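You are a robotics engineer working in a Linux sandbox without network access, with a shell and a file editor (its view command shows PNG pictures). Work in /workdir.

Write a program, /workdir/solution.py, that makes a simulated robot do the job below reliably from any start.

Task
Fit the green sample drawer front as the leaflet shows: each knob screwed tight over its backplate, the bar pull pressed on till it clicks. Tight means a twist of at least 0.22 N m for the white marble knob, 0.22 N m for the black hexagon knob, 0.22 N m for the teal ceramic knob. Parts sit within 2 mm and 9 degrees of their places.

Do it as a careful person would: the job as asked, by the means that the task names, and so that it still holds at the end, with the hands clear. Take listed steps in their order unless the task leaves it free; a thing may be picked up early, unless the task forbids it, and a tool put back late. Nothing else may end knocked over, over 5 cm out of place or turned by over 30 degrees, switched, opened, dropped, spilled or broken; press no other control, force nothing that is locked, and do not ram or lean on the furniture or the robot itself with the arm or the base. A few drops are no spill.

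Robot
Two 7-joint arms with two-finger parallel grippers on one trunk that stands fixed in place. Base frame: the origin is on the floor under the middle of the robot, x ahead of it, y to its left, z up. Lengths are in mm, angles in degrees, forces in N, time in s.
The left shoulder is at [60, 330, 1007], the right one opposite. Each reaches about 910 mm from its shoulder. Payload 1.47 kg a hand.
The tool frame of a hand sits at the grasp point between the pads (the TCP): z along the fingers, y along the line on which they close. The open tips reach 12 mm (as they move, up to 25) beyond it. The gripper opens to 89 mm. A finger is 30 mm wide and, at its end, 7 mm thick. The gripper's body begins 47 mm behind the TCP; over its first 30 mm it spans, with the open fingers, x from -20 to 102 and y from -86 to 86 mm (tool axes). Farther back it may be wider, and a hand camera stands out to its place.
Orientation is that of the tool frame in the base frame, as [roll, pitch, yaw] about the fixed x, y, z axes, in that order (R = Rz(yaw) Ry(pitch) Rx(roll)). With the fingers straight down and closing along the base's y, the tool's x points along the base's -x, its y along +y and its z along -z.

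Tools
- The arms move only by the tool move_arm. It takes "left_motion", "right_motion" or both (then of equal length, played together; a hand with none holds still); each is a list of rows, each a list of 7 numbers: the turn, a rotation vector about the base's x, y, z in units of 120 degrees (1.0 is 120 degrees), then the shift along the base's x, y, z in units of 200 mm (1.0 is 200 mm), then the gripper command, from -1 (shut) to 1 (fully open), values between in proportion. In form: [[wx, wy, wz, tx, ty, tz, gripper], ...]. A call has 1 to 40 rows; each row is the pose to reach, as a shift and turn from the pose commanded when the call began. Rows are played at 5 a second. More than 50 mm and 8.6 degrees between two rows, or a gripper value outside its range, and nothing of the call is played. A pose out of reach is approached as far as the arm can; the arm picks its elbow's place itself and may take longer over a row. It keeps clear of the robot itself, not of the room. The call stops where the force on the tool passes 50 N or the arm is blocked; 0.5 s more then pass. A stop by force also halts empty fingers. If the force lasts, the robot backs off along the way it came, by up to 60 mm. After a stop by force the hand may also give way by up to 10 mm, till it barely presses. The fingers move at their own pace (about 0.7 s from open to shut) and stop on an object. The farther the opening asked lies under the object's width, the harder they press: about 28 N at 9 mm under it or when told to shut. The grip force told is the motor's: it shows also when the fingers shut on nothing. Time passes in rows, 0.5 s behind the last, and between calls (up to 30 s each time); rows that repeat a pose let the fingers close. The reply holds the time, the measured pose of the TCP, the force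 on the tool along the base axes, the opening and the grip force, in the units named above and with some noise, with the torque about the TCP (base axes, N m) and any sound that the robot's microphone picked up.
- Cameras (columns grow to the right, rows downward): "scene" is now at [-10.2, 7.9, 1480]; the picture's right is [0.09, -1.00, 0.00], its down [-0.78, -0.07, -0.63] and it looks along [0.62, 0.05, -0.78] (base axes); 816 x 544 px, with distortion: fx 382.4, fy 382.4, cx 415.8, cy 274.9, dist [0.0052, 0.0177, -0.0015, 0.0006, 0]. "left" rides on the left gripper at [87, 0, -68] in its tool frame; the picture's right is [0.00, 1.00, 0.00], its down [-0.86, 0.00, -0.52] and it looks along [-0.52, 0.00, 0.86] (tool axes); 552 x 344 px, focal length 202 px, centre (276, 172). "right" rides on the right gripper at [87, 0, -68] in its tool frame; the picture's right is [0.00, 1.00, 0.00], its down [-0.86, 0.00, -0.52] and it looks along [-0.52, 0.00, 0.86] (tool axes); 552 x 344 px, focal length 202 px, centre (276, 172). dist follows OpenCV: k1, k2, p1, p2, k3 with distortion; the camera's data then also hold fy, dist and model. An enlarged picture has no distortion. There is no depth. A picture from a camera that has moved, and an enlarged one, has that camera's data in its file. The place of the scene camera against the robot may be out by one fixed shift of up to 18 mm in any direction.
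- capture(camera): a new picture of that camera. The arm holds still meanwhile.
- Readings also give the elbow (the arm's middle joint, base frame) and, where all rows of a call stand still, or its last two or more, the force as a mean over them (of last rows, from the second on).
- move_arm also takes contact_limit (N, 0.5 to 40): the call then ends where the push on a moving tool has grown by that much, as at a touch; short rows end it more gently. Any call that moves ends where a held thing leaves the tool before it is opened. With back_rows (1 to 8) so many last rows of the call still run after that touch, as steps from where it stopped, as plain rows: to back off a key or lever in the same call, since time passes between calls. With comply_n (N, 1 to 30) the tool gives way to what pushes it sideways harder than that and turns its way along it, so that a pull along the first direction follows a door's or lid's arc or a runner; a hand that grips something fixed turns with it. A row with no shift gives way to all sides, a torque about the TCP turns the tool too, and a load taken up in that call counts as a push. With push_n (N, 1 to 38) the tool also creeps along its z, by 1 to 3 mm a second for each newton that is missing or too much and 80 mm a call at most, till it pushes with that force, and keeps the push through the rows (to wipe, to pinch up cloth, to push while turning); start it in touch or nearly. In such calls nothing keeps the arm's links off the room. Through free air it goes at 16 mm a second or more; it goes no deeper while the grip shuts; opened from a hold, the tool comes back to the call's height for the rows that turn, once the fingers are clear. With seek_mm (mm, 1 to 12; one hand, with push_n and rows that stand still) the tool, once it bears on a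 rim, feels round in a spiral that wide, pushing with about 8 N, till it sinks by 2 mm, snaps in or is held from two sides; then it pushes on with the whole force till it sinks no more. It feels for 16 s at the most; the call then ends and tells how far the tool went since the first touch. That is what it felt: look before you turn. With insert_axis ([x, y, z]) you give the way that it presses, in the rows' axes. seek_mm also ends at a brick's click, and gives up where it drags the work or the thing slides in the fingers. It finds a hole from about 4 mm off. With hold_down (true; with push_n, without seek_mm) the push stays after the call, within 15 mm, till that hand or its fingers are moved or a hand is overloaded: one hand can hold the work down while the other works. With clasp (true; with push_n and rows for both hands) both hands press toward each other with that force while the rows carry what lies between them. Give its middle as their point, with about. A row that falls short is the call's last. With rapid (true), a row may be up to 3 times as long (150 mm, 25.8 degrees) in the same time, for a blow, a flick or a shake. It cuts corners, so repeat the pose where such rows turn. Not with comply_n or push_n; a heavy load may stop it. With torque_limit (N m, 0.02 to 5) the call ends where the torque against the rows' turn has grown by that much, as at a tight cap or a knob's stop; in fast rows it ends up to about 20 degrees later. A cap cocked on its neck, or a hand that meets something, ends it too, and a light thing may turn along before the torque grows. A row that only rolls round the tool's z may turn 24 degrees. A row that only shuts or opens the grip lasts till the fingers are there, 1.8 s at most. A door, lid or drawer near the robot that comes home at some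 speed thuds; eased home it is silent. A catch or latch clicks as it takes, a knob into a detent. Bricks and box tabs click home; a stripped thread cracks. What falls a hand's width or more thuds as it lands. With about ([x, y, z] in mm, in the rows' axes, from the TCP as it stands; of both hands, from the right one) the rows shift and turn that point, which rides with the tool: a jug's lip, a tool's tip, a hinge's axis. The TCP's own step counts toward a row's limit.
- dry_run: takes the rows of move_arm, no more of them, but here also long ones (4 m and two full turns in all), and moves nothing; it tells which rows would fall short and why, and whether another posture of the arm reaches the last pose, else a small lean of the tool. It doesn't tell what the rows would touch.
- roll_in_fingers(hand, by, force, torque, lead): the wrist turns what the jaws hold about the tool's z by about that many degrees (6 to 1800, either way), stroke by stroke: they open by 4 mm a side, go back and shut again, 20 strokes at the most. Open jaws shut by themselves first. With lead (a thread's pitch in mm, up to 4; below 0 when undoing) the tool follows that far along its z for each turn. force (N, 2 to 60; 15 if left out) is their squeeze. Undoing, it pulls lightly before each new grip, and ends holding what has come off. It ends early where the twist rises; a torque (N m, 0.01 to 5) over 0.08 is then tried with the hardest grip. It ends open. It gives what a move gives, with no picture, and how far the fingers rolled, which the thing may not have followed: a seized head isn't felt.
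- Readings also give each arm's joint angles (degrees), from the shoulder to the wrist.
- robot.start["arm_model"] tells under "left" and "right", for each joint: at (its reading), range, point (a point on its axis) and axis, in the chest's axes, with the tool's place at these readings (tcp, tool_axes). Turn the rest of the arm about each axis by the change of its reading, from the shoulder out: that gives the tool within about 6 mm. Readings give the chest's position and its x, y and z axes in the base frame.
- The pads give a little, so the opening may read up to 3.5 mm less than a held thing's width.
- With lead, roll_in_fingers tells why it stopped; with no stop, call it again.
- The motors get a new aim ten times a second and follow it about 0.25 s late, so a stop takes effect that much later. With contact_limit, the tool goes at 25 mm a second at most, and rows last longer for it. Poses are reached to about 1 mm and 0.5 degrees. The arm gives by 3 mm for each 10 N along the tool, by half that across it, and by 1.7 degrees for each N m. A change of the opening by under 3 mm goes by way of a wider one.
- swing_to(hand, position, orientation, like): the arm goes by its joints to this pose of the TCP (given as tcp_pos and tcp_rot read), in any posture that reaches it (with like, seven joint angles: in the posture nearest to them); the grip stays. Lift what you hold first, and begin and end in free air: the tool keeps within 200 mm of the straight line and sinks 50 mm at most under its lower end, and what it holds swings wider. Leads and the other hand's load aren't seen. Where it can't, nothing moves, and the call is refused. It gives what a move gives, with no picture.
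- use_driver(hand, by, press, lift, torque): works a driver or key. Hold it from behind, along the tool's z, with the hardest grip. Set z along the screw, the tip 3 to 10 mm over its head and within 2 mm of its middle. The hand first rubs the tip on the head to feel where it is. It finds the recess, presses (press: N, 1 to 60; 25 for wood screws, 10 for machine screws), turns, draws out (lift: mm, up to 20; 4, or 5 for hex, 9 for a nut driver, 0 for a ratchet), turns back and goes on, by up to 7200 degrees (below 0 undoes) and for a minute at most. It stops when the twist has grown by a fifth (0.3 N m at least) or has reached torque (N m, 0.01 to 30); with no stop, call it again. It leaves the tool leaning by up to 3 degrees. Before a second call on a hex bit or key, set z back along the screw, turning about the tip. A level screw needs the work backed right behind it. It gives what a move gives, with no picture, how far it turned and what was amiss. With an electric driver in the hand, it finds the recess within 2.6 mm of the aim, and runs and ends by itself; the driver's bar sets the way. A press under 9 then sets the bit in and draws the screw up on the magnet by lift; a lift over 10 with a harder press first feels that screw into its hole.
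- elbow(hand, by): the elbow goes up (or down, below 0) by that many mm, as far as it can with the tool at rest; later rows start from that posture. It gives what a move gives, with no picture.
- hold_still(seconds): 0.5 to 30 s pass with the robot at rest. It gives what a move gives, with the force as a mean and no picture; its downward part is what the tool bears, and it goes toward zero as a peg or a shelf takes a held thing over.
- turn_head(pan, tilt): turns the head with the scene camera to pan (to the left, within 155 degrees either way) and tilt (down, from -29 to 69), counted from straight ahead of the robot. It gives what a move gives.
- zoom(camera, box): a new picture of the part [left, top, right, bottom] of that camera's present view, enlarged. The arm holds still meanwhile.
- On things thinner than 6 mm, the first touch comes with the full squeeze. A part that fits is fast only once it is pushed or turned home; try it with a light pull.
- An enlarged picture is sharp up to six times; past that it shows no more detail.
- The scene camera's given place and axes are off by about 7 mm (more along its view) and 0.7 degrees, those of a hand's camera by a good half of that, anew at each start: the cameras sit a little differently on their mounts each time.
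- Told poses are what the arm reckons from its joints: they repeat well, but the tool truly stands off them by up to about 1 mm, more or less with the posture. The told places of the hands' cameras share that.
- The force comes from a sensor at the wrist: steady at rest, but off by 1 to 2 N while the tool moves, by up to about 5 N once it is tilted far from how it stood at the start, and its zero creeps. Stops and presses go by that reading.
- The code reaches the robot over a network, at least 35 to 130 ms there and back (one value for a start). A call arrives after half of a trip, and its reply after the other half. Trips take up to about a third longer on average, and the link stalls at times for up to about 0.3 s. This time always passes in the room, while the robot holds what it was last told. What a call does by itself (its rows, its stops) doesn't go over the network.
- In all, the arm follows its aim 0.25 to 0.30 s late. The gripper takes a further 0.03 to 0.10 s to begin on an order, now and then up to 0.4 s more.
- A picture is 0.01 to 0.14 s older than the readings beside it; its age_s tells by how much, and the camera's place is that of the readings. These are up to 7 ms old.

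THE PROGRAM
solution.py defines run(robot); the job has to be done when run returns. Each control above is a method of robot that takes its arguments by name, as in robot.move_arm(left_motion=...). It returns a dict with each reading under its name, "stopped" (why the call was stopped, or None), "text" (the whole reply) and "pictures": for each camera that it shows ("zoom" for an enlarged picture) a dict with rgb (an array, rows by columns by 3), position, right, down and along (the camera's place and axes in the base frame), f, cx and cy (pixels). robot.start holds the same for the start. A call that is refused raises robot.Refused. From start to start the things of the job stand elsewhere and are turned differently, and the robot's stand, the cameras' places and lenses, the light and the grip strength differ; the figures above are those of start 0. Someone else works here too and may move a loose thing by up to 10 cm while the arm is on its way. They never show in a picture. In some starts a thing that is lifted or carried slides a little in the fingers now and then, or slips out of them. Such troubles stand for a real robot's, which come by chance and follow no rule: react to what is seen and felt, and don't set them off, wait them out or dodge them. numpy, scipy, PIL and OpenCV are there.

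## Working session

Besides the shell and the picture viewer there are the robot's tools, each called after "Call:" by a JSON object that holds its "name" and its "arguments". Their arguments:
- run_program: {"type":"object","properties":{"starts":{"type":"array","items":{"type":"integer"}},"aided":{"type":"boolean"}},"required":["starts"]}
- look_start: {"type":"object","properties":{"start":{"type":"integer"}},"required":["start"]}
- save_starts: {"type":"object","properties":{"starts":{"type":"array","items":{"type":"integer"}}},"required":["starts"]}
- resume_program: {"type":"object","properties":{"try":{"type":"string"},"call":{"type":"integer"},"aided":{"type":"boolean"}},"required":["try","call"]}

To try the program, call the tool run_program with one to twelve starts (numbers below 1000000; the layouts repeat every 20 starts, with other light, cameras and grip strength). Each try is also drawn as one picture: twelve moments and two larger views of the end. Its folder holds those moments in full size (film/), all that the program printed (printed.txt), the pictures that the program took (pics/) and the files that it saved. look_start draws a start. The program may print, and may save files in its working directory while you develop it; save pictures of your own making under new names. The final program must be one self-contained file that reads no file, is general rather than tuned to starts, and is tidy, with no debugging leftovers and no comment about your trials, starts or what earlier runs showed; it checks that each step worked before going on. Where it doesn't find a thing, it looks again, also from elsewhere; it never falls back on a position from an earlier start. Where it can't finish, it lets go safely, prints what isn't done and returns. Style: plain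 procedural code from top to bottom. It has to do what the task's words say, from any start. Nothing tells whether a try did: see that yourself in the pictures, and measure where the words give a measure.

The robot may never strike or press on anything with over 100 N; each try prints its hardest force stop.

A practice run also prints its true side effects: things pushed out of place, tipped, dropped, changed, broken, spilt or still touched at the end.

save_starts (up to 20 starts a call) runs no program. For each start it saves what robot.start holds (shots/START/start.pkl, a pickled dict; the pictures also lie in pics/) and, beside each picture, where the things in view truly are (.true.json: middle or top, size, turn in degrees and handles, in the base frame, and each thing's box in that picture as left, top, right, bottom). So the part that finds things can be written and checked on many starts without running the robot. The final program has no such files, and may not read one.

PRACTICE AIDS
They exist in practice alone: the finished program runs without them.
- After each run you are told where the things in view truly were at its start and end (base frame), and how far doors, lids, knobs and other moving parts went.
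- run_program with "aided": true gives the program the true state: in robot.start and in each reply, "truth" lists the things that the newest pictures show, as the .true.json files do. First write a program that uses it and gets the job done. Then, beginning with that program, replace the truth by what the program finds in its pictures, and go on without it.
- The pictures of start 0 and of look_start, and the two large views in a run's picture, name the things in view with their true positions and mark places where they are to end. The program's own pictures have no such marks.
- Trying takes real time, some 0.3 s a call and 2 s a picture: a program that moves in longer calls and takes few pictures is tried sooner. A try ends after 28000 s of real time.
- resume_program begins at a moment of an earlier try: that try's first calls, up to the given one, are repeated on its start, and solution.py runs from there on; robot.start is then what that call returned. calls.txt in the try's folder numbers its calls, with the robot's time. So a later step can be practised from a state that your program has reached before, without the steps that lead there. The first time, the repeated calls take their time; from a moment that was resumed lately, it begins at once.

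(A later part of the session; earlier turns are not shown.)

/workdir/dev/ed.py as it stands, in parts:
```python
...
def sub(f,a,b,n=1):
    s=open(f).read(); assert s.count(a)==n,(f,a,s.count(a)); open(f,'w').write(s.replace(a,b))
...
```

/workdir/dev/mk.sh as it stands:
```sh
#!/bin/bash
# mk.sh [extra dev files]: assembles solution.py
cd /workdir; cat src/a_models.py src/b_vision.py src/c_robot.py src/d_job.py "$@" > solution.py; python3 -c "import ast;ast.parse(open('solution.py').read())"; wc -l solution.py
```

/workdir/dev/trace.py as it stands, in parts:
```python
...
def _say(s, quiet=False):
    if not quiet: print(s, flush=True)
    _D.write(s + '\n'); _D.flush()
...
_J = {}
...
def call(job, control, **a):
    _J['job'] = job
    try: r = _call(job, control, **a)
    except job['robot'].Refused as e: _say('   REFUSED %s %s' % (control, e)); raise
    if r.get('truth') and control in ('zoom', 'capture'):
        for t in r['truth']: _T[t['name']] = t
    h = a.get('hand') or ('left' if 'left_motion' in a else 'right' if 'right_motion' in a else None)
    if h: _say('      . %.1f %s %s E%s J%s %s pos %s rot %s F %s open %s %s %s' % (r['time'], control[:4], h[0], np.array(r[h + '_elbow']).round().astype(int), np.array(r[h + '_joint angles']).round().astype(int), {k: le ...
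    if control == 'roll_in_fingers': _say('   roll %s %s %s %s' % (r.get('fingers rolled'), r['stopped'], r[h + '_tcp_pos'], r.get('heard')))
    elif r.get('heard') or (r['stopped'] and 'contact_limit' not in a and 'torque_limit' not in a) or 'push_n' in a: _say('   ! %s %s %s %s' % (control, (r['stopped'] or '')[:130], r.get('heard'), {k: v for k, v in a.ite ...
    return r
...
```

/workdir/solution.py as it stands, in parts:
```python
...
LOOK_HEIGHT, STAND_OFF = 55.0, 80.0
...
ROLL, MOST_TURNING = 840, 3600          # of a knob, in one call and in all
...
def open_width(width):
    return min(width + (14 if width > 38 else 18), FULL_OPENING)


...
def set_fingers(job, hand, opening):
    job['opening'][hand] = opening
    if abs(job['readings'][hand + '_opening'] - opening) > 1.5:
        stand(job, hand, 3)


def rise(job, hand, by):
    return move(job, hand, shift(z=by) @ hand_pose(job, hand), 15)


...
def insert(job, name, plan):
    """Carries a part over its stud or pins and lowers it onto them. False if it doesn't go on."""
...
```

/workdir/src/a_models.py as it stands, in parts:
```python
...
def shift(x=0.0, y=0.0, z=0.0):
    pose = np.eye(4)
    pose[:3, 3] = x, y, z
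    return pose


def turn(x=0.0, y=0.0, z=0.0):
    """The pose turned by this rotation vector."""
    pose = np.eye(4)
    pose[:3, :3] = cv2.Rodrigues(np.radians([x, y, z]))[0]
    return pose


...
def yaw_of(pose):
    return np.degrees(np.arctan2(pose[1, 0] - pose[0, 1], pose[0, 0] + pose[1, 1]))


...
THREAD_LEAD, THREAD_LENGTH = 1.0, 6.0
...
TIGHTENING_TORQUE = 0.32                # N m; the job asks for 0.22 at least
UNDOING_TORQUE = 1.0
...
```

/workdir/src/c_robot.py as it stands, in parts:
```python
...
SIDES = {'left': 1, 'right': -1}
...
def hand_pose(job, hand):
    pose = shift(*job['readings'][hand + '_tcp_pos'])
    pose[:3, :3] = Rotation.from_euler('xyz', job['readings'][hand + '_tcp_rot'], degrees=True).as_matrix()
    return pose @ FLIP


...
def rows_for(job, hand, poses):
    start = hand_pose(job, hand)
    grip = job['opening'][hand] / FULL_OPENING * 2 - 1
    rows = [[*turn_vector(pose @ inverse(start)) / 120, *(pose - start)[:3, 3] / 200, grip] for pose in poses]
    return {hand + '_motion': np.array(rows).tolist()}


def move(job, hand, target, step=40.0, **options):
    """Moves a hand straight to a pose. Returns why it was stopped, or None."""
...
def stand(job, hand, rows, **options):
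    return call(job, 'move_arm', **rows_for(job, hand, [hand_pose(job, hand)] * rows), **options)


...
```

```bash
cd /workdir && cat > dev/x9.py <<'E'

def _release(job, h, y0):
    """turn back under a pull until it comes off"""
    z0 = hand_pose(job, h)[2, 3]
    call(job, 'move_arm', **rows_for(job, h, [shift(z=2.5) @ hand_pose(job, h)]))
    log = []
    for k in range(40):
        p = hand_pose(job, h)
        if p[2, 3] > z0 + 1.0: break
        call(job, 'move_arm', **rows_for(job, h, [p @ turn(z=3)]))
    y = yaw_of(hand_pose(job, h)) - y0
    return y
def run(robot):
    job = dict(robot=robot, readings=dict(robot.start), opening=dict.fromkeys(SIDES, 0.0), held={})
    _J['job'] = job
    h = min(SIDES, key=lambda h: hand_pose(job, h)[2, 3])
    p0 = hand_pose(job, h); y0 = yaw_of(p0)
    def stroke(angles, **o):
        call(job, 'move_arm', **rows_for(job, h, [hand_pose(job, h) @ turn(z=-a) for a in angles]), **o)
    def seat(dx=0, dy=0, yaw=0):
        for _ in range(2): move(job, h, shift(dx, dy, 4) @ p0 @ turn(z=yaw), 10)
        move(job, h, shift(z=-7) @ hand_pose(job, h), 1.5, contact_limit=6)
        stand(job, h, 5, push_n=5)
    def trial(label, yaw, angles, **o):
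        r = dict(job['readings'])
        stroke(angles, **o)
        z = hand_pose(job, h)[2, 3]
        _say('%s z %.1f F %s -> z %.1f release at %.0f' % (label, r[h + '_tcp_pos'][2], r[h + '_force'], z, _release(job, h, y0 + yaw)))
    trial('first', 0, range(6, 61, 6))
    for k in range(3):
        seat(); trial('plain', 0, range(6, 61, 6))
    for k in range(3):
        seat(); trial('push', 0, (0, 0, *range(3, 61, 3)), push_n=6)
    for yaw in (20, 40):
        seat(yaw=yaw); trial('yaw %d' % yaw, yaw, range(6, 61, 6))
    for k in range(2):
        seat(); trial('slow', 0, range(2, 61, 2))
    for k in range(2):
        seat(yaw=-30); trial('back first', 0, [*range(-6, -31, -6), *range(-24, 31, 6)])
E
sed -i "s/ or 'push_n' in a: _say('   ! %s %s %s %s' % (control, (r\['stopped'\] or '')\[:130\], r.get('heard'), {k: v for k, v in a.items() if 'motion' not in k}))/ or 'push_n' in a: _say('   ! %s %s %s %s' % (control, (r['stopped'] or '')[:130], r.get('heard'), {k: v for k, v in a.items() if 'motion' not in k}), not (r['stopped'] or r.get('heard')))/" dev/trace.py; dev/mk.sh dev/trace.py dev/x9.py
```

```text
1746 solution.py
```

Call:
{"name": "resume_program", "arguments": {"try": "026_start1056", "call": 216, "aided": true}}

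```text
start 1056: the program ran to its end; ended at 1090 s after 570 calls; force stops 0; side effects: hardware black is still touched; picture: runs/042_start1056/film.png
truly, at the start (base frame, mm): round brass backplate middle [610.0, 203.0, 757.0], turned -90.0 degrees; stepped nickel backplate middle [610.0, 347.0, 757.0], turned -90.0 degrees; copper octagon backplate middle [610.0, 275.0, 757.0], turned -90.0 degrees; white marble knob middle [560.0, -331.0, 755.0], turned 103.0 degrees; black hexagon knob middle [732.0, -389.0, 756.0], turned -159.0 degrees; teal ceramic knob middle [683.0, -314.0, 756.0], turned 25.0 degrees; brass bar pull middle [477.0, -339.0, 756.0], turned -56.0 degrees; sample drawer front middle [565.0, -50.0, 761.0], turned -90.0 degrees
truly, at the end (base frame, mm): round brass backplate middle [599.0, 65.0, 766.0], turned -89.0 degrees; stepped nickel backplate middle [598.0, -50.0, 766.0], turned -90.0 degrees; copper octagon backplate middle [598.0, -165.0, 766.0], turned -90.0 degrees; white marble knob middle [598.0, 65.0, 784.0], turned 80.0 degrees; black hexagon knob middle [599.0, -50.0, 795.0], turned -125.0 degrees; teal ceramic knob middle [683.0, -314.0, 756.0], turned 25.0 degrees; brass bar pull middle [477.0, -339.0, 756.0], turned -56.0 degrees; sample drawer front middle [565.0, -50.0, 761.0], turned -90.0 degrees; leaflet middle [942.0, 63.0, 873.0], turned -98.0 degrees
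first z 812.9 F [-0.5, 0.3, -0.8] -> z 812.7 release at -12
plain z 812.6 F [-3.9, -1.4, 4.3] -> z 812.4 release at 60
plain z 812.6 F [-2.6, -1.2, 4.8] -> z 812.5 release at 60
plain z 812.0 F [-9.7, -3.6, 3.8] -> z 811.8 release at 60
push z 811.9 F [-11.3, -3.9, 3.2] -> z 811.8 release at 60
push z 812.1 F [-10.1, -3.7, 4.2] -> z 812.0 release at 60
push z 812.0 F [-9.6, -3.1, 4.3] -> z 811.9 release at 60
yaw 20 z 811.9 F [-11.9, -6.6, 5.0] -> z 811.8 release at 60
yaw 40 z 812.0 F [-0.7, -1.0, 4.2] -> z 812.1 release at 59
slow z 816.4 F [-0.7, -0.6, 4.1] -> z 816.6 release at 60
slow z 816.6 F [-0.9, -0.9, 3.9] -> z 816.8 release at 60
back first z 816.4 F [1.1, -0.2, 3.1] -> z 816.6 release at 60
back first z 816.5 F [-0.7, 0.4, 4.9] -> z 816.4 release at 59
```

```bash
cd /workdir && wc -l src/*.py && awk 'length > 120 {print FILENAME": "FNR}' src/*.py; cat dev/mk.sh; cat src/d_job.py
```

```text
  170 src/a_models.py
  399 src/b_vision.py
  519 src/c_robot.py
  524 src/d_job.py
 1612 total
src/d_job.py: 403
#!/bin/bash
# mk.sh [extra dev files]: assembles solution.py
cd /workdir; cat src/a_models.py src/b_vision.py src/c_robot.py src/d_job.py "$@" > solution.py; python3 -c "import ast;ast.parse(open('solution.py').read())"; wc -l solution.py


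# ---------------------------------------------------------------- planning a hold

def seat_of(job, hand, name):
    return job['front'][hand] @ PARTS[name]['seat']


def make_hold(grip, hand, lean=0, share=1, slide=0):
    """A grip taken by one hand, with that hand's pose in the part's frame. The hand may lean, reach
    only a share of the depth and stand off the middle."""
    tool = grip['frame'] @ turn(y=lean) @ shift(slide, 0, tip_length(grip['width']) - share * grip['depth'])
    cost = (wrap(lean, 180) / 35) ** 2 + 5 * (1 - share) + abs(slide) / 4 + 3 * (grip['width'] > 60)
    return dict(grip, hand=hand, lean=lean, tool=tool, cost=cost + 3 * ('fit' not in grip['uses']),
                shape=hand_shape(grip['width'], open_width(grip['width'])))


def possible_holds(name, pose):
    """All holds on a part as it lies that an arm could take, the easiest first."""
    found = []
    for grip, lean in itertools.product(PARTS[name]['grips'], range(-180, 180, 5)):
        if (pose @ grip['frame'] @ turn(y=lean))[2, 2] > 0.7:
            for hand, share, slide in itertools.product(SIDES, (1, 0.55, 0.2), (0, -6, 6, -12, 12)):
                hold = make_hold(grip, hand, lean, share, slide)
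                found.append(dict(hold, cost=hold['cost'] + strain(hand, shift(z=30) @ pose @ hold['tool'])))
    return sorted((hold for hold in found if hold['cost'] < np.inf), key=lambda hold: hold['cost'])


def hold_is_clear(name, pose, hold, heights):
    """Whether the open fingers come down round a part without meeting it or anything else."""
    if clearance(heights, pose @ hold['tool'], hold['shape']) < -0.3:
        return False
    fingers = apply(hold['tool'], hand_shape(*[open_width(hold['width'])] * 2))
    return all((fingers @ faces[:, :3].T + faces[:, 3]).max(1).min() > 1 for faces in PARTS[name]['faces'])


def seat_places(job, name, hold, heights):
    """The hand's poses that put a part, held in this way, into its seat, with their costs."""
    part, hand, places = PARTS[name], hold['hand'], []
    seat = seat_of(job, hand, name) @ turn(z=THREAD_EXTRA_TURN * (part['kind'] == 'knob'))
    for yaw in range(0, 360, part['period'] or 30):
        place = seat @ turn(z=yaw) @ hold['tool']
        if clearance(heights, place, hold['shape']) > -2:
            cost = max(strain(hand, shift(*offset, 15) @ place) for offset in ((0, 0), (seat - place)[:2, 3]))
            places.append((cost + abs(wrap(yaw_of(place) - yaw_of(job['poses'][name] @ hold['tool']))) / 90, place))
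    return places


def free_spots(job, name, heights):
    """Level spots where a part can be put down for a new hold, with their costs."""
    part, front = PARTS[name], job['front']['scene']
    fitters = [hand for hand in SIDES if strain(hand, seat_of(job, hand, name) @ shift(z=55)) < np.inf]
    spots = []
    for x, y in itertools.product((-25, -45, -145), range(-140, 141, 20)):
        spot = front @ shift(x, y, 0 if abs(x) < FRONT[0] else -FRONT_HEIGHT)
        footprint = apply(spot, filled((-30, 30), (-part['radius'] - 12, part['radius'] + 12), (0, 0), 5))
        cost = min([strain(hand, spot @ shift(z=90)) for hand in fitters], default=np.inf)
        if cost < np.inf and abs(height_at(heights, footprint) - spot[2, 3]).max() < 1:
            distance = np.linalg.norm((spot - front @ part['seat'])[:2, 3])
            spots.append((cost + distance / 200 + 2 * (abs(x) > FRONT[0]), spot))
    return sorted(spots, key=lambda spot: spot[0])


def spare_places(job, name, hold, heights, spots):
    """The hand's poses that put a part upright on one of the free spots, with their costs."""
    places = []
    for (cost, spot), yaw in itertools.product(spots, (0, -40, 40, -90, 90)):
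        pose = shift(*spot[:3, 3]) @ turn(z=yaw - yaw_of(hold['frame']))
        place = pose @ hold['tool']
        cost += strain(hold['hand'], shift(z=30) @ place)
        if cost < np.inf and clearance(heights, place, hold['shape']) > -1 and steadiness(heights, name, pose) == 1:
            places.append((cost + 10 * count_near(job['setbacks'], place), place))
    return places


def second_holds(name, hold):
    """The holds that the other hand can take on a part beside this one."""
    first = cKDTree(apply(hold['tool'], hold['shape']))
    seconds = [make_hold(grip, other_hand(hold['hand']), share=share)
               for grip in PARTS[name]['grips'] for share in (1, 0.55) if 'fit' in grip['uses']]
    return [second for second in seconds if
            (first.query(apply(second['tool'], second['shape']))[0] > 7 + second['shape'][:, 2].clip(0) / 6).all()]


def strain_at_meeting(hand, pose):
    """How awkward a pose is where the hands meet: the wrist belongs on its own side or on top, the
    camera on top or away from the robot."""
    wrist, camera = pose[:3, 2] @ (0, 0.75 * SIDES[hand], 0.6), pose[:3, 0] @ (0.7, 0, 0.7)
    return 12 * (1 - wrist) - camera if wrist > 0.45 and camera > 0.4 else np.inf


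def meeting_places(job, name, hold, heights):
    """The hand's poses in the air in which the other hand can take a part over, with their costs."""
    seconds, hand, places = second_holds(name, hold), hold['hand'], []
    for height, lean, spin in itertools.product((105, 130, 160), (85, 65), (0, 45, 90)):
        place = shift(MEETING_X, 0, job['table'] + height) @ turn(z=-90 * SIDES[hand])
        place = place @ turn(y=-lean) @ turn(z=spin * SIDES[hand])
        cost = strain_at_meeting(hand, place) + height / 30 + 3 * count_near(job['setbacks'], place)
        if clearance(heights, place, hold['shape']) > 20:
            places.append((cost + best_second(seconds, place @ inverse(hold['tool']), heights, 20)[0], place))
    return places


def best_second(seconds, pose, heights, margin):
    """The cost of the easiest of these holds on a part in the air, and that hold."""
    costs = [hold['cost'] + strain_at_meeting(hold['hand'], pose @ hold['tool']) for hold in seconds]
    return cheapest((cost, hold) for cost, hold in zip(costs, seconds)
                    if cost < np.inf and clearance(heights, pose @ hold['tool'], hold['shape']) > margin)


def suits(hold, goal):
    """Whether a hold is of any use for taking a part to this goal."""
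    if goal == 'seat':
        return 'fit' in hold['uses'] and hold['lean'] == 0
    if goal == 'spot':
        return -71 < hold['lean'] < 37 and apply(hold['tool'], hold['shape'])[:, 2].min() > -1
    return 'pass' in hold['uses'] and abs(hold['lean']) > 37


def make_plan(job, name):
    """Chooses a hold and the goal to which it takes the part: its seat if that can be done, else a
    free spot, else, for a toppled part, the other hand. None if nothing can be done."""
    pose, roomy, tight = job['poses'][name], relief(job, 7, name), relief(job, 2, name)
    holds_by_cost, spots = possible_holds(name, pose), free_spots(job, name, tight)
    goals = dict(seat=seat_places, spot=functools.partial(spare_places, spots=spots), hand=meeting_places)
    for goal, heights in itertools.product(goals, (roomy, tight)):
        avoided = list(job['setbacks'])
        usable = (hold for hold in holds_by_cost if suits(hold, goal) and hold_is_clear(name, pose, hold, heights)
                  and not count_near(avoided, pose @ hold['tool']))
        plans = (dict(hold, goal=goal, place=place, cost=hold['cost'] + cost)
                 for hold in itertools.islice(usable, 300)
                 for cost, place in sorted(goals[goal](job, name, hold, tight), key=lambda place: place[0])[:2]
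                 if cost < np.inf)
        while batch := sorted(itertools.islice(plans, 8), key=lambda plan: plan['cost']):
            for plan in batch:
                stations = [shift(z=z) @ pose @ plan['tool'] for z in (35, 0, 35)]
                stations += [shift(z=z) @ plan['place'] for z in (20, 0) if goal != 'hand']
                use_hand(job, plan['hand'])
                if can_follow(job, plan['hand'], stations):
                    return plan
                avoided.append(pose @ plan['tool'])
    return None


# ---------------------------------------------------------------- taking and putting down

def drag_clear(job, name):
    """Drags a part that offers no hold toward open ground, with the shut fingertips on top of it.
    Directions that were tried before count against a drag. If there is none, all holds are allowed
    again, and the next look is from elsewhere."""
    part, pose = PARTS[name], job['poses'][name]
    heights, crowding = relief(job, 2, name), relief(job, 25, name)
    points, centre = apply(pose, part_shape(name)), middle(part, pose)
    top = shift(*centre[:2], points[np.hypot(*(points - centre)[:, :2].T) < 15, 2].max())
    drags = []
    for direction in range(0, 360, 15):
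        steps = [turn(z=direction) @ shift(length) @ turn(z=-direction) for length in (0, 15, 30, 45, 60)]
        before, after = (abs(apply(inverse(job['front']['scene']) @ step, centre)[:2]) for step in steps[::4])
        if (after > np.maximum(before, WORK_AREA)).any():
            continue
        climb = -min(0, *(clearance(heights, step @ pose, part_shape(name)) for step in steps[1:]))
        ground = np.minimum(height_at(crowding, apply(steps[-1], points)) - points[:, 2].min(), 30).clip(0).mean()
        repeats = sum(max(0, 1 - abs(wrap(direction - other)) / 60) for other in job['drags'])
        for hand, yaw, lean in itertools.product(SIDES, range(-90, 91, 30), (0, -20, -40)):
            start = top @ turn(z=yaw) @ turn(y=lean) @ shift(14 * bool(lean), 0, tip_length(0))
            cost = climb + ground / 3 + 15 * repeats + (strain(hand, start) + strain(hand, steps[-1] @ start)) / 4
            if cost < np.inf and all(clearance(heights, step @ start, hand_shape(0, 0)) > -1 for step in steps):
                drags.append((cost, (hand, start, direction, steps[-1])))
    if not drags:
        job['setbacks'] = [hand_pose(job, hand) for hand in SIDES]
        return
    hand, start, direction, step = cheapest(drags)[1]
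    job['drags'].append(direction)
    use_hand(job, hand)
    set_fingers(job, hand, 0)
    travel(job, hand, shift(z=apply(pose, part['corners'])[:, 2].max() - top[2, 3] + 8) @ start)
    if move(job, hand, shift(z=-12) @ start, 2, contact_limit=3):
        move(job, hand, step @ hand_pose(job, hand), 3, push_n=5, contact_limit=14)
    rise(job, hand, LOOK_HEIGHT)


def close_on(job, name, hold, pose):
    """Moves the open fingers round a part and shuts them. False if they meet something on the way
    or close on nothing."""
    hand, target = hold['hand'], pose @ hold['tool']
    move(job, hand, target, 4, contact_limit=5)
    if np.linalg.norm((hand_pose(job, hand) - target)[:3, 3]) > 2.5:
        return False
    set_fingers(job, hand, 0)
    if abs(job['readings'][hand + '_opening'] - hold['width'] + 1) > 4:
        set_fingers(job, hand, open_width(hold['width']))
        return False
    held = inverse(hand_pose(job, hand)) @ pose
    job['held'][hand] = name, shift(y=inverse(hold['tool'])[1, 3] - held[1, 3]) @ held
    return True


def take(job, name, plan):
    """Comes down on a part that lies on the table and takes hold of it. False if that fails."""
    hand, pose = plan['hand'], job['poses'][name]
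    target, seen_from = pose @ plan['tool'], hand_pose(job, hand)
    above = apply(pose, PARTS[name]['corners'])[:, 2].max() + 6 - apply(target, plan['shape'])[:, 2].min()
    set_fingers(job, hand, open_width(plan['width']))
    if travel(job, hand, shift(z=above) @ target) and close_on(job, name, plan, pose):
        job['misleading'][name], job['drags'] = [], []
        return True
    rise(job, hand, LOOK_HEIGHT)
    job['setbacks'] += [target, seen_from]
    return False


def let_go(job, hand):
    """Opens the fingers, notes where the part then is and lifts the hand clear of it."""
    name, held = job['held'].pop(hand)
    job['poses'][name] = hand_pose(job, hand) @ held
    set_fingers(job, hand, open_width(max(job['readings'][hand + '_opening'], 14)))
    rise(job, hand, LOOK_HEIGHT)


def set_down(job, hand):
    """Lowers a part where the hand happens to be until it touches, and lets go of it."""
    if holds(job, hand):
        pose = hand_pose(job, hand)
        move(job, hand, shift(z=job['table'] - pose[2, 3]) @ pose, 3, contact_limit=3)
    let_go(job, hand)


def put_down(job, name, hold, place):
    """Carries a part until the hand has this pose, and sets it down gently. False if it is lost on
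    the way or the hand doesn't get there."""
    hand, pose = hold['hand'], place @ inverse(hold['tool'])
    if not (holds(job, hand) and travel(job, hand, shift(z=12) @ place)):
        job['setbacks'] += [place] * holds(job, hand)
        set_down(job, hand)
        return False
    look_in_hand(job, hand)
    held = job['held'][hand][1]
    if abs(hold['lean']) < 55:
        place = pose @ inverse(held)
    sunk = apply(pose, part_shape(name))[:, 2].min() - apply(place @ held, part_shape(name))[:, 2].min()
    move(job, hand, shift(z=sunk + 5) @ place, 10)
    move(job, hand, shift(z=sunk - 2.5) @ place, 1.2, contact_limit=3)
    kept = holds(job, hand)
    let_go(job, hand)
    return kept


def put_aside(job, name, hold):
    """Puts a part that is in the hand down on a free spot. False if it doesn't get there."""
    heights = relief(job, 2, name)
    _, place = cheapest(spare_places(job, name, hold, heights, free_spots(job, name, heights)))
    if place is None:
        set_down(job, hold['hand'])
        return False
    return put_down(job, name, hold, place)


def righted(hand, pose):
    """The pose with the fingers down, on its own side, from which a hand tips into one at the meeting."""
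    tip = turn(x=np.degrees(np.arctan2(pose[1, 2], pose[2, 2])))
    return shift(pose[0, 3], 280 * SIDES[hand], pose[2, 3]) @ tip @ shift(*-pose[:3, 3]) @ pose


def tip_into(job, hand, pose):
    return travel(job, hand, righted(hand, pose)) and travel(job, hand, pose)


def tip_back(job, hand):
    if tilt_of(hand_pose(job, hand)) > 45:
        travel(job, hand, righted(hand, hand_pose(job, hand)))


def take_over(job, name, hold):
    """Has the other hand take hold of a part that is held out to it. Returns its hold, or None."""
    giver, taker = hold['hand'], other_hand(hold['hand'])
    look_in_hand(job, giver)
    pose = hand_pose(job, giver) @ job['held'][giver][1]
    _, second = best_second(second_holds(name, hold), pose, relief(job, 2, name), 5)
    if second:
        set_fingers(job, taker, open_width(second['width']))
        if tip_into(job, taker, pose @ second['tool'] @ shift(z=STAND_OFF)) and close_on(job, name, second, pose):
            return second
    return None


def hand_over(job, name, plan):
    """Passes a toppled part to the other hand, which puts it down upright. If that hand gets no
    hold, the part goes back to where it lay. Returns whether it is known where the part is."""
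    second = tip_into(job, plan['hand'], plan['place']) and take_over(job, name, plan)
    keeper = (second or plan)['hand']
    empty = other_hand(keeper)
    if job['held'].pop(empty, None):
        set_fingers(job, empty, open_width(plan['width']))
    move(job, empty, hand_pose(job, empty) @ shift(z=STAND_OFF), 10)
    tip_back(job, empty)
    park(job, empty)
    tip_back(job, keeper)
    if second:
        return put_aside(job, name, second)
    job['setbacks'] += [plan['place']] * holds(job, keeper)
    return put_down(job, name, plan, job['poses'][name] @ plan['tool'])


# ---------------------------------------------------------------- fitting

def foot_height(job, hand):
    """How high the foot of the held part is over the drawer front, or the fingertips if they are lower."""
    tool = inverse(job['front'][hand]) @ hand_pose(job, hand)
    return min((tool @ job['held'][hand][1])[2, 3], tool[2, 3] - tip_length(job['readings'][hand + '_opening']))


def line_up(job, hand, pose):
    """Brings the held part to a pose, as closely as the arm can."""
    target = pose @ inverse(job['held'][hand][1])
    for _ in range(2):
        move(job, hand, target, 10)
        if np.linalg.norm((hand_pose(job, hand) - target)[:2, 3]) < 0.6:
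            break


def insert(job, name, plan):
    """Carries a part over its stud or pins and lowers it onto them. False if it doesn't go on."""
    hand, kind = plan['hand'], PARTS[name]['kind']
    on_face = plan['place'] @ inverse(plan['tool']) @ shift(z=-PARTS[name]['seat'][2, 3])
    on_front = inverse(job['front'][hand]) @ on_face
    top = PIN_HEIGHT if kind == 'bar' else STUD_HEIGHT
    bottom = {'plate': 0, 'knob': PARTS[name]['seat'][2, 3] + THREAD_LENGTH, 'bar': 1}[kind]
    if not travel(job, hand, on_face @ shift(z=STUD_HEIGHT + 7) @ inverse(job['held'][hand][1])):
        return False
    for attempt in range(3):
        follow_front(job, hand)
        if kind == 'knob' and plate_has_moved(job, hand, name):
            return False
        look_in_hand(job, hand)
        line_up(job, hand, job['front'][hand] @ on_front @ shift(z=top + 3))
        move(job, hand, shift(z=bottom - 3 - foot_height(job, hand)) @ hand_pose(job, hand), 1.5, contact_limit=6)
        if holds(job, hand):
            stand(job, hand, 5, push_n=5)
        if attempt and holds(job, hand) and foot_height(job, hand) > bottom + 2:
            stand(job, hand, 5, push_n=8, seek_mm=4)
        if not holds(job, hand):
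            return False
        if foot_height(job, hand) < bottom + 2:
            return True
        rise(job, hand, top + 10 - foot_height(job, hand))
    return False


def in_seat(job, hand, name, slack=1.0):
    """Whether a part sits in its place, as the hand's camera sees it; None if it can't be made out.
    slack widens the limits."""
    part, seat = PARTS[name], seat_of(job, hand, name)
    view = zoom_view(job, hand, middle(part, seat), part['radius'] + 15)
    starts = [seat @ turn(z=yaw) for yaw in range(0, part['period'] or 1, 15)] + [job['poses'][name]]
    play = (2, 2, 3, 1, 1, 15) if part['kind'] == 'knob' else (3, 3, 4, 8, 8, 8)
    score, pose = best_of(refine(view, part, start, play) for start in starts)
    if score < CLEAR:
        return None
    job['poses'][name] = pose
    gap, tilt, yaw = (offset / slack for offset in offsets(part, pose, seat))
    down = abs(gap[2]) < (2.2 if part['kind'] == 'plate' else 3.5) and tilt < 5
    return bool(down and np.hypot(*gap[:2]) < 3.5 and abs(yaw) < ASKEW)


def confirm_seat(job, hand, name):
    """Looks whether a part that was let go sits in its place; if not, also from two other sides."""
    set_fingers(job, hand, FULL_OPENING)
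    over = hand_pose(job, hand)
    for yaw in (0, 35, -35):
        if yaw:
            travel(job, hand, over @ turn(z=yaw) @ shift(-15, 0, 10))
        follow_front(job, hand)
        if in_seat(job, hand, name):
            return True
    return False


def plate_has_moved(job, hand, knob):
    """Looks at the backplate under a knob that is about to go on, and notes if it needs fitting anew."""
    plate = next(name for name, part in PARTS.items()
                 if part['kind'] == 'plate' and part['seat'][1, 3] == PARTS[knob]['seat'][1, 3])
    if in_seat(job, hand, plate, slack=1.6) is False:
        job['fitted'].remove(plate)
    return plate not in job['fitted']


def screw_tight(job, name, plan):
    """Turns a knob that sits on its stud until the twist reaches the tightening torque. The thread
    is started under a light push before the fingers first open."""
    hand = plan['hand']
    job['poses'][name] = hand_pose(job, hand) @ job['held'].pop(hand)[1]
    axis = shift(*job['poses'][name][:3, 3])
    stroke = [axis @ turn(z=-angle) @ inverse(axis) @ hand_pose(job, hand) for angle in (0, 0, *range(3, 61, 3))]
    call(job, 'move_arm', **rows_for(job, hand, stroke), push_n=6, torque_limit=0.15)
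    set_fingers(job, hand, plan['width'] + 12)
    follow_front(job, hand)
    seat = seat_of(job, hand, name)
    pad_height = make_hold(plan, hand)['tool'][2, 3]
    for turned in range(0, MOST_TURNING, ROLL):
        left_to_go = max(THREAD_LENGTH - THREAD_LEAD * turned / 360, 0)
        yaw = yaw_of(hand_pose(job, hand))
        move(job, hand, shift(*apply(seat, (0, 0, left_to_go + pad_height))) @ turn(z=yaw), 5, contact_limit=8)
        stopped = call(job, 'roll_in_fingers', hand=hand, by=ROLL, lead=THREAD_LEAD, torque=TIGHTENING_TORQUE)['stopped']
        if stopped:
            break
    set_fingers(job, hand, open_width(plan['width']))
    rise(job, hand, LOOK_HEIGHT)
    return 'rose to the torque' in str(stopped)


def unscrew(job, hand):
    """Turns a knob off its stud, so that its thread can be started at another angle. Returns whether
    it has come off and is held."""
    for _ in range(0, MOST_TURNING, ROLL):
        stopped = call(job, 'roll_in_fingers', hand=hand, by=-ROLL, lead=-THREAD_LEAD, torque=UNDOING_TORQUE)['stopped']
        if stopped:
            break
    return 'has come off' in str(stopped)


def press_home(job, name, plan):
    """Presses the bar pull on until it clicks, and tries it with a light pull. If it isn't fast
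    then, it is pressed harder with the fingertips, and has to be tried again."""
    hand, start = plan['hand'], hand_pose(job, plan['hand'])
    stand(job, hand, 8, push_n=15)
    fast = move(job, hand, shift(z=15) @ hand_pose(job, hand), 0.7, contact_limit=5) and holds(job, hand)
    if not fast:
        move(job, hand, shift(z=-2) @ start, 1.5, contact_limit=6)
    let_go(job, hand)
    if not fast:
        top = plan['place'] @ inverse(plan['tool']) @ shift(z=PARTS[name]['height'] + tip_length(0))
        top[:3, :3] = plan['place'][:3, :3]
        set_fingers(job, hand, 0)
        move(job, hand, shift(z=PIN_HEIGHT + 5) @ top, 15, contact_limit=5)
        move(job, hand, shift(z=-3) @ top, 1.5, contact_limit=5)
        if hand_pose(job, hand)[2, 3] < top[2, 3] + PIN_HEIGHT - 3:
            stand(job, hand, 8, push_n=28)
        rise(job, hand, LOOK_HEIGHT)
    return bool(fast)


def fasten(job, name, plan):
    """Makes a part that is on its stud or pins fast, lets go of it and checks its seat."""
    kind = PARTS[name]['kind']
    if kind == 'plate':
        let_go(job, plan['hand'])
    fast = kind == 'plate' or (screw_tight if kind == 'knob' else press_home)(job, name, plan)
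    return confirm_seat(job, plan['hand'], name) and fast


def advance(job, name):
    """Takes a part one step on: into its place, or onto a free spot where it needs another hold or
    the other hand. Returns whether it is still known where the part is."""
    part, hands = PARTS[name], list(SIDES)
    for _ in range(2):
        hand = look_at(job, hands, name)
        plan = hand and make_plan(job, name)
        if plan is None or plan['hand'] == hand:
            break
        hands = [plan['hand']]
    if hand and plan is None:
        drag_clear(job, name)
    if plan is None or not take(job, name, plan):
        return False
    if plan['goal'] == 'hand':
        return hand_over(job, name, plan)
    if plan['goal'] == 'spot':
        return put_down(job, name, plan, plan['place'])
    gap, _, yaw = offsets(part, job['poses'][name], seat_of(job, hand, name))
    is_on = part['kind'] != 'plate' and np.linalg.norm(gap) < 8
    if is_on and part['kind'] == 'knob' and abs(yaw) > ASKEW - 1:
        is_on = not unscrew(job, hand)
    if not (is_on or insert(job, name, plan)):
        return put_aside(job, name, plan)
    if fasten(job, name, plan):
        job['fitted'].append(name)
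        job['setbacks'].clear()
        print('Fitted:', name)
    return True


def free_hands(job):
    for hand in list(job['held']):
        set_down(job, hand)
    for hand in SIDES:
        park(job, hand)


def fit_parts(job):
    """Fits the parts in the leaflet's order. One that is lost or was moved is looked for again."""
    tries, known = dict.fromkeys(PARTS, 0), True
    while still_to_fit(job):
        name = still_to_fit(job)[0]
        tries[name] += 1
        if tries[name] > MOST_TRIES:
            raise Unfinished(f'the {name} would not go into its place')
        if not known or name not in job['poses']:
            locate(job, name)
        try:
            known = advance(job, name)
        except job['robot'].Refused:
            job['setbacks'] += [hand_pose(job, hand) for hand in SIDES]
            known = False
            free_hands(job)


def run(robot):
    job = dict(robot=robot, readings=dict(robot.start), opening=dict.fromkeys(SIDES, FULL_OPENING),
               cameras={}, front={}, table=None, leaflet=None, rack=None, poses={}, held={}, fitted=[],
               postures={}, setbacks=[], drags=[], misleading={name: [] for name in PARTS})
    try:
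        for hand in SIDES:
            swing_home(job, hand)
        view = find_front(job)
        for hand in SIDES:
            calibrate_hand(job, hand)
        calibrate_head(job, view, job['front']['right'])
        survey(job)
        fit_parts(job)
    except (Unfinished, robot.Refused) as trouble:
        print('Stopped:', trouble)
        print('Not done:', ', '.join(still_to_fit(job)))
    if job['table'] is not None:
        free_hands(job)
```

```bash
cd /workdir && python3 - <<'EOF'
import sys
sys.path.insert(0,'dev')
from ed import *
sub(D,"""is started under a light push before the fingers first open.""","""is started before the fingers first open.""",1)
sub(D,"""for angle in (0, 0, *range(3, 61, 3))]""","""for angle in range(6, 61, 6)]""",1)
sub(D,"""**rows_for(job, hand, stroke), push_n=6, torque_limit=0.15)""","""**rows_for(job, hand, stroke), torque_limit=0.15)""",1)
sub(D,"""        stopped = call(job, 'roll_in_fingers', hand=hand, by=ROLL, lead=THREAD_LEAD, torque=TIGHTENING_TORQUE)['stopped']
        if stopped:
            break
    set_fingers(job, hand, open_width(plan['width']))
    rise(job, hand, LOOK_HEIGHT)
    return 'rose to the torque' in str(stopped)""","""        reply = call(job, 'roll_in_fingers', hand=hand, by=ROLL, lead=THREAD_LEAD, torque=TIGHTENING_TORQUE)
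        if reply['stopped']:
            break
    set_fingers(job, hand, open_width(plan['width']))
    rise(job, hand, LOOK_HEIGHT)
    return 'rose to the torque' in str(reply['stopped'])""",1)
sub(D,"""        stopped = call(job, 'roll_in_fingers', hand=hand, by=-ROLL, lead=-THREAD_LEAD, torque=UNDOING_TORQUE)['stopped']
        if stopped:
            break
    return 'has come off' in str(stopped)""","""        reply = call(job, 'roll_in_fingers', hand=hand, by=-ROLL, lead=-THREAD_LEAD, torque=UNDOING_TORQUE)
        if reply['stopped']:
            break
    return 'has come off' in str(reply['stopped'])""",1)
EOF
dev/mk.sh; python3 dev/lint.py; awk 'length > 120 {print FILENAME": "FNR}' solution.py; diff /tmp/solution_026.py solution.py; cat src/a_models.py
```

```text
1612 solution.py
unused top: ['run']
dups set()
90a91
> UNDOING_TORQUE = 1.0
584a586,587
> ROLL, MOST_TURNING = 840, 3600          # of a knob, in one call and in all
> ASKEW = 8.0                             # a part turned this far in its seat is fitted anew
1447c1450
<     return bool(down and np.hypot(*gap[:2]) < 3.5 and (abs(yaw) < 7 or part['kind'] == 'knob'))
---
>     return bool(down and np.hypot(*gap[:2]) < 3.5 and abs(yaw) < ASKEW)
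1484c1487
<     for turned in range(0, int(360 * (THREAD_LENGTH / THREAD_LEAD + 4)), 840):
---
>     for turned in range(0, MOST_TURNING, ROLL):
1488,1489c1491,1492
<         stopped = call(job, 'roll_in_fingers', hand=hand, by=840, lead=THREAD_LEAD, torque=TIGHTENING_TORQUE)['stopped']
<         if stopped:
---
>         reply = call(job, 'roll_in_fingers', hand=hand, by=ROLL, lead=THREAD_LEAD, torque=TIGHTENING_TORQUE)
>         if reply['stopped']:
1493c1496,1506
<     return 'rose to the torque' in str(stopped)
---
>     return 'rose to the torque' in str(reply['stopped'])
> 
> 
> def unscrew(job, hand):
>     """Turns a knob off its stud, so that its thread can be started at another angle. Returns whether
>     it has come off and is held."""
>     for _ in range(0, MOST_TURNING, ROLL):
>         reply = call(job, 'roll_in_fingers', hand=hand, by=-ROLL, lead=-THREAD_LEAD, torque=UNDOING_TORQUE)
>         if reply['stopped']:
>             break
>     return 'has come off' in str(reply['stopped'])
1544c1557,1560
<     is_on = part['kind'] != 'plate' and alike(part, job['poses'][name], seat_of(job, hand, name), 8, 181)
---
>     gap, _, yaw = offsets(part, job['poses'][name], seat_of(job, hand, name))
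>     is_on = part['kind'] != 'plate' and np.linalg.norm(gap) < 8
>     if is_on and part['kind'] == 'knob' and abs(yaw) > ASKEW - 1:
>         is_on = not unscrew(job, hand)
"""Fits the green sample drawer front: three backplates, three knobs and the bar pull.

Lengths are in mm and angles in degrees. A pose is a 4 x 4 matrix. The drawer front's own frame
lies in the middle of its face, x away from the robot; a part's lies in the middle of its foot.
"""
import functools
import itertools

import cv2
import numpy as np
from scipy import ndimage
from scipy.optimize import least_squares
from scipy.spatial import ConvexHull, cKDTree
from scipy.spatial.transform import Rotation


# ---------------------------------------------------------------- geometry

def shift(x=0.0, y=0.0, z=0.0):
    pose = np.eye(4)
    pose[:3, 3] = x, y, z
    return pose


def turn(x=0.0, y=0.0, z=0.0):
    """The pose turned by this rotation vector."""
    pose = np.eye(4)
    pose[:3, :3] = cv2.Rodrigues(np.radians([x, y, z]))[0]
    return pose


def apply(pose, points):
    return np.asarray(points, float) @ pose[:3, :3].T + pose[:3, 3]


def inverse(pose):
    return np.linalg.inv(pose)


def wrap(angle, period=360.0):
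    return (angle + period / 2) % period - period / 2


def yaw_of(pose):
    return np.degrees(np.arctan2(pose[1, 0] - pose[0, 1], pose[0, 0] + pose[1, 1]))


def tilt_of(pose):
    return np.degrees(np.arccos(np.clip(pose[2, 2], -1, 1)))


def cheapest(entries):
    """The pair of a cost and a choice with the least cost."""
    return min(entries, key=lambda entry: entry[0], default=(np.inf, None))


def lathe(profile, sides=32, phase=0.0, y=0.0):
    """The corners of a solid of revolution with this (radius, height) profile."""
    angles = np.radians(phase + np.arange(sides) * 360 / sides)
    return np.array([(r * np.cos(a), y + r * np.sin(a), z) for r, z in profile for a in angles])


def block(xs, ys, zs):
    return np.array(list(itertools.product(xs, ys, zs)), float)


def bevelled(x, y, low, high, bevel):
    return np.vstack([block((dx - x, x - dx), (dy - y, y - dy), (low + dz, high - dz))
                      for dx, dy, dz in bevel * (1 - np.eye(3))])


def stepped_line(inset):
    """The line that follows the edge of the nickel plate."""
    corner = np.array([(38, 8), (26, 8), (26, 14), (12, 14), (12, 20)]) - inset
    half = np.vstack([corner, corner[::-1] * (-1, 1)])
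    return np.c_[np.vstack([half, -half]), np.full(20, 5.0)]


# ---------------------------------------------------------------- the things of the job

FRONT = np.array([85.0, 180.0])         # half sizes of the drawer front
BORDER = np.array([77.6, 172.6])        # half sizes of the gold line on it
FRONT_HEIGHT = 24.0                     # of its face over the table
TALLEST_PART = 33.0
STUD_X, STUD_Y, STUD_HEIGHT = 33.4, 115.0, 16.0
PIN_X, PIN_Y, PIN_HEIGHT = -47.6, 48.0, 11.0
OCTAGON = 1 / np.cos(np.pi / 8)
THREAD_LEAD, THREAD_LENGTH = 1.0, 6.0
THREAD_EXTRA_TURN = 26.0                # a knob is tight this far past whole turns
TIGHTENING_TORQUE = 0.32                # N m; the job asks for 0.22 at least
UNDOING_TORQUE = 1.0
RACK = np.array([50.0, 100.0])          # half sizes of the rack on which the backplates lie
LEAFLET_HALF_WIDTH, LEAFLET_HEIGHT, LEAFLET_DEPTH, LEAFLET_LEAN = 210.0, 265.0, 193.0, 27.0
LEAFLET_PICTURES = np.array([(23.0, -101.0, 45.3), (25.0, 101.0, 49.3)])    # the dark ones, from its foot

# The top faces of the drawer front with its studs, pins and jig, and those of the rack.
FRONT_TOPS = [block(*np.c_[-FRONT, FRONT], (0,)), block((-100, 100), (-195, 195), (-22,))]
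FRONT_TOPS += [block((x, 100), (y, 195), (-10,)) * (*corner, 1)
               for x, y in ((51, 180), (85, 138)) for corner in itertools.product((-1, 1), repeat=2)]
FRONT_TOPS += [lathe([(5, STUD_HEIGHT)], 8) + (STUD_X, y, 0) for y in (-STUD_Y, 0, STUD_Y)]
FRONT_TOPS += [lathe([(3, PIN_HEIGHT)], 8) + (PIN_X, y, 0) for y in (-PIN_Y, PIN_Y)]
RACK_TOPS = [block(*np.c_[-RACK, RACK], (5,))] + [block((-22, 22), (y - 10, y + 10), (15,)) for y in (-72, 0, 72)]


def make_grips(point, directions, width, depth, *uses):
    """Ways to hold a part. Each has a frame at the point between the pads, whose y is the line of
    closing, and tells how far the tips reach past that point and what it is good for besides
    moving the part: to 'fit' it, or to 'pass' it to the other hand."""
    return [dict(frame=shift(*point) @ turn(z=direction - 90), width=width, depth=depth, uses=uses)
            for direction in directions]


def make_part(kind, solids, seat, period, grips, rests, leans, lines=((), ())):
    """solids: (material, corners of a convex piece); seat: its place on the drawer front;
    period: of its symmetry (0 if round); rests: the tilts at which it can lie; leans: further
    tilts where it lies against something; lines: those that show on its top and on its underside."""
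    corners = np.vstack([c for _, c in solids])
    return dict(kind=kind, solids=solids, seat=shift(*seat), period=period, grips=grips, rests=rests,
                leans=leans, lines=lines, corners=corners, height=corners[:, 2].max(),
                radius=np.hypot(corners[:, 0], corners[:, 1]).max(),
                faces=[np.unique(ConvexHull(c).equations.round(5), axis=0) for _, c in solids])


def make_plate(solids, y, period, spans, inlay):
    """spans: (directions, width) across which it can be held; inlay: the line at an inset from its edge."""
    grips = [grip for directions, width in spans
             for grip in make_grips((0, 0, 2.5), directions, width, 1.8, 'fit', 'pass')]
    hole = lathe([(7.5, 5)], 4, 45)
    return make_part('plate', solids, (STUD_X, y, 0), period, grips, (0, 180), (20, 42, 66),
                     ([hole, inlay(2.4), inlay(3.4)], [line * (1, 1, 0) for line in (hole, inlay(0.2))]))


def make_knob(material, head, y, period, width):
    grips = make_grips((0, 0, 22), range(0, 360, period or 15), width, 9, 'fit')
    grips += make_grips((0, 0, 5), range(0, 360, 15), 22, 5, 'pass')
    if period:
        grips += make_grips((0, 0, 22), range(period // 2, 360, period), 36, 9)
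    solids = [(material, head), ('brass', lathe([(11, 0), (11, 14)]))]
    return make_part('knob', solids, (STUD_X, y, 5), period, grips, (0, 70, 90, 180), (30,))


def make_bar():
    solids = [('brass', bevelled(7, 65, 22, 33, 0.85))]
    grips = make_grips((0, 0, 27.5), (0, 180), 14, 6.5, 'fit')
    for y in (-PIN_Y, PIN_Y):
        solids += [('brass', lathe(leg, 16, 0, y)) for leg in ([(8, 0), (8, 12), (5.5, 16)], [(5.5, 16), (5.5, 22)])]
        grips += make_grips((0, y, 7), (90, 270), 16, 5, 'pass')
    ends = [block((-6, 6), (y,), (32.8,)) for y in (-64.5, 64.5)]
    return make_part('bar', solids, (PIN_X, 0, 0), 180, grips, (0, 93, 180), (15, 35), (ends, ()))


# In the order of the leaflet's steps.
PARTS = {
    'round brass backplate': make_plate(
        [('brass', lathe([(25.6, 0), (26, 0.4), (26, 4.6), (25.6, 5)], 48))], STUD_Y, 90,
        [(range(0, 360, 15), 52)], lambda inset: lathe([(26 - inset, 5)], 48)),
    'stepped nickel backplate': make_plate(
        [('nickel', bevelled(x, y, 0, 5, 0.4)) for x, y in ((38, 8), (26, 14), (12, 20))], 0, 180,
        [((90, 270), 40), ((0, 180), 76)], stepped_line),
    'copper octagon backplate': make_plate(
        [('copper', lathe([(25 * OCTAGON, 0.2), (25 * OCTAGON, 4.8)], 8, 22.5))], -STUD_Y, 90,
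        [(range(0, 360, 45), 50)], lambda inset: lathe([((25 - inset) * OCTAGON, 5)], 8, 22.5)),
    'white marble knob': make_knob(
        'white', lathe([(15.6, 14), (17, 15.4), (17, 29.5), (16.5, 30.5), (15.5, 31)]), STUD_Y, 0, 34),
    'black hexagon knob': make_knob(
        'black', lathe([(17, 14), (18.5, 15.1), (18.5, 29.1), (14.2, 32)], 6), 0, 60, 32),
    'teal ceramic knob': make_knob(
        'teal', lathe([(12, 14), (15.8, 14.8), (17.25, 16.4), (17.25, 26.4), (16.1, 28), (9, 33)]), -STUD_Y, 0, 34.5),
    'bar pull': make_bar(),
}
```

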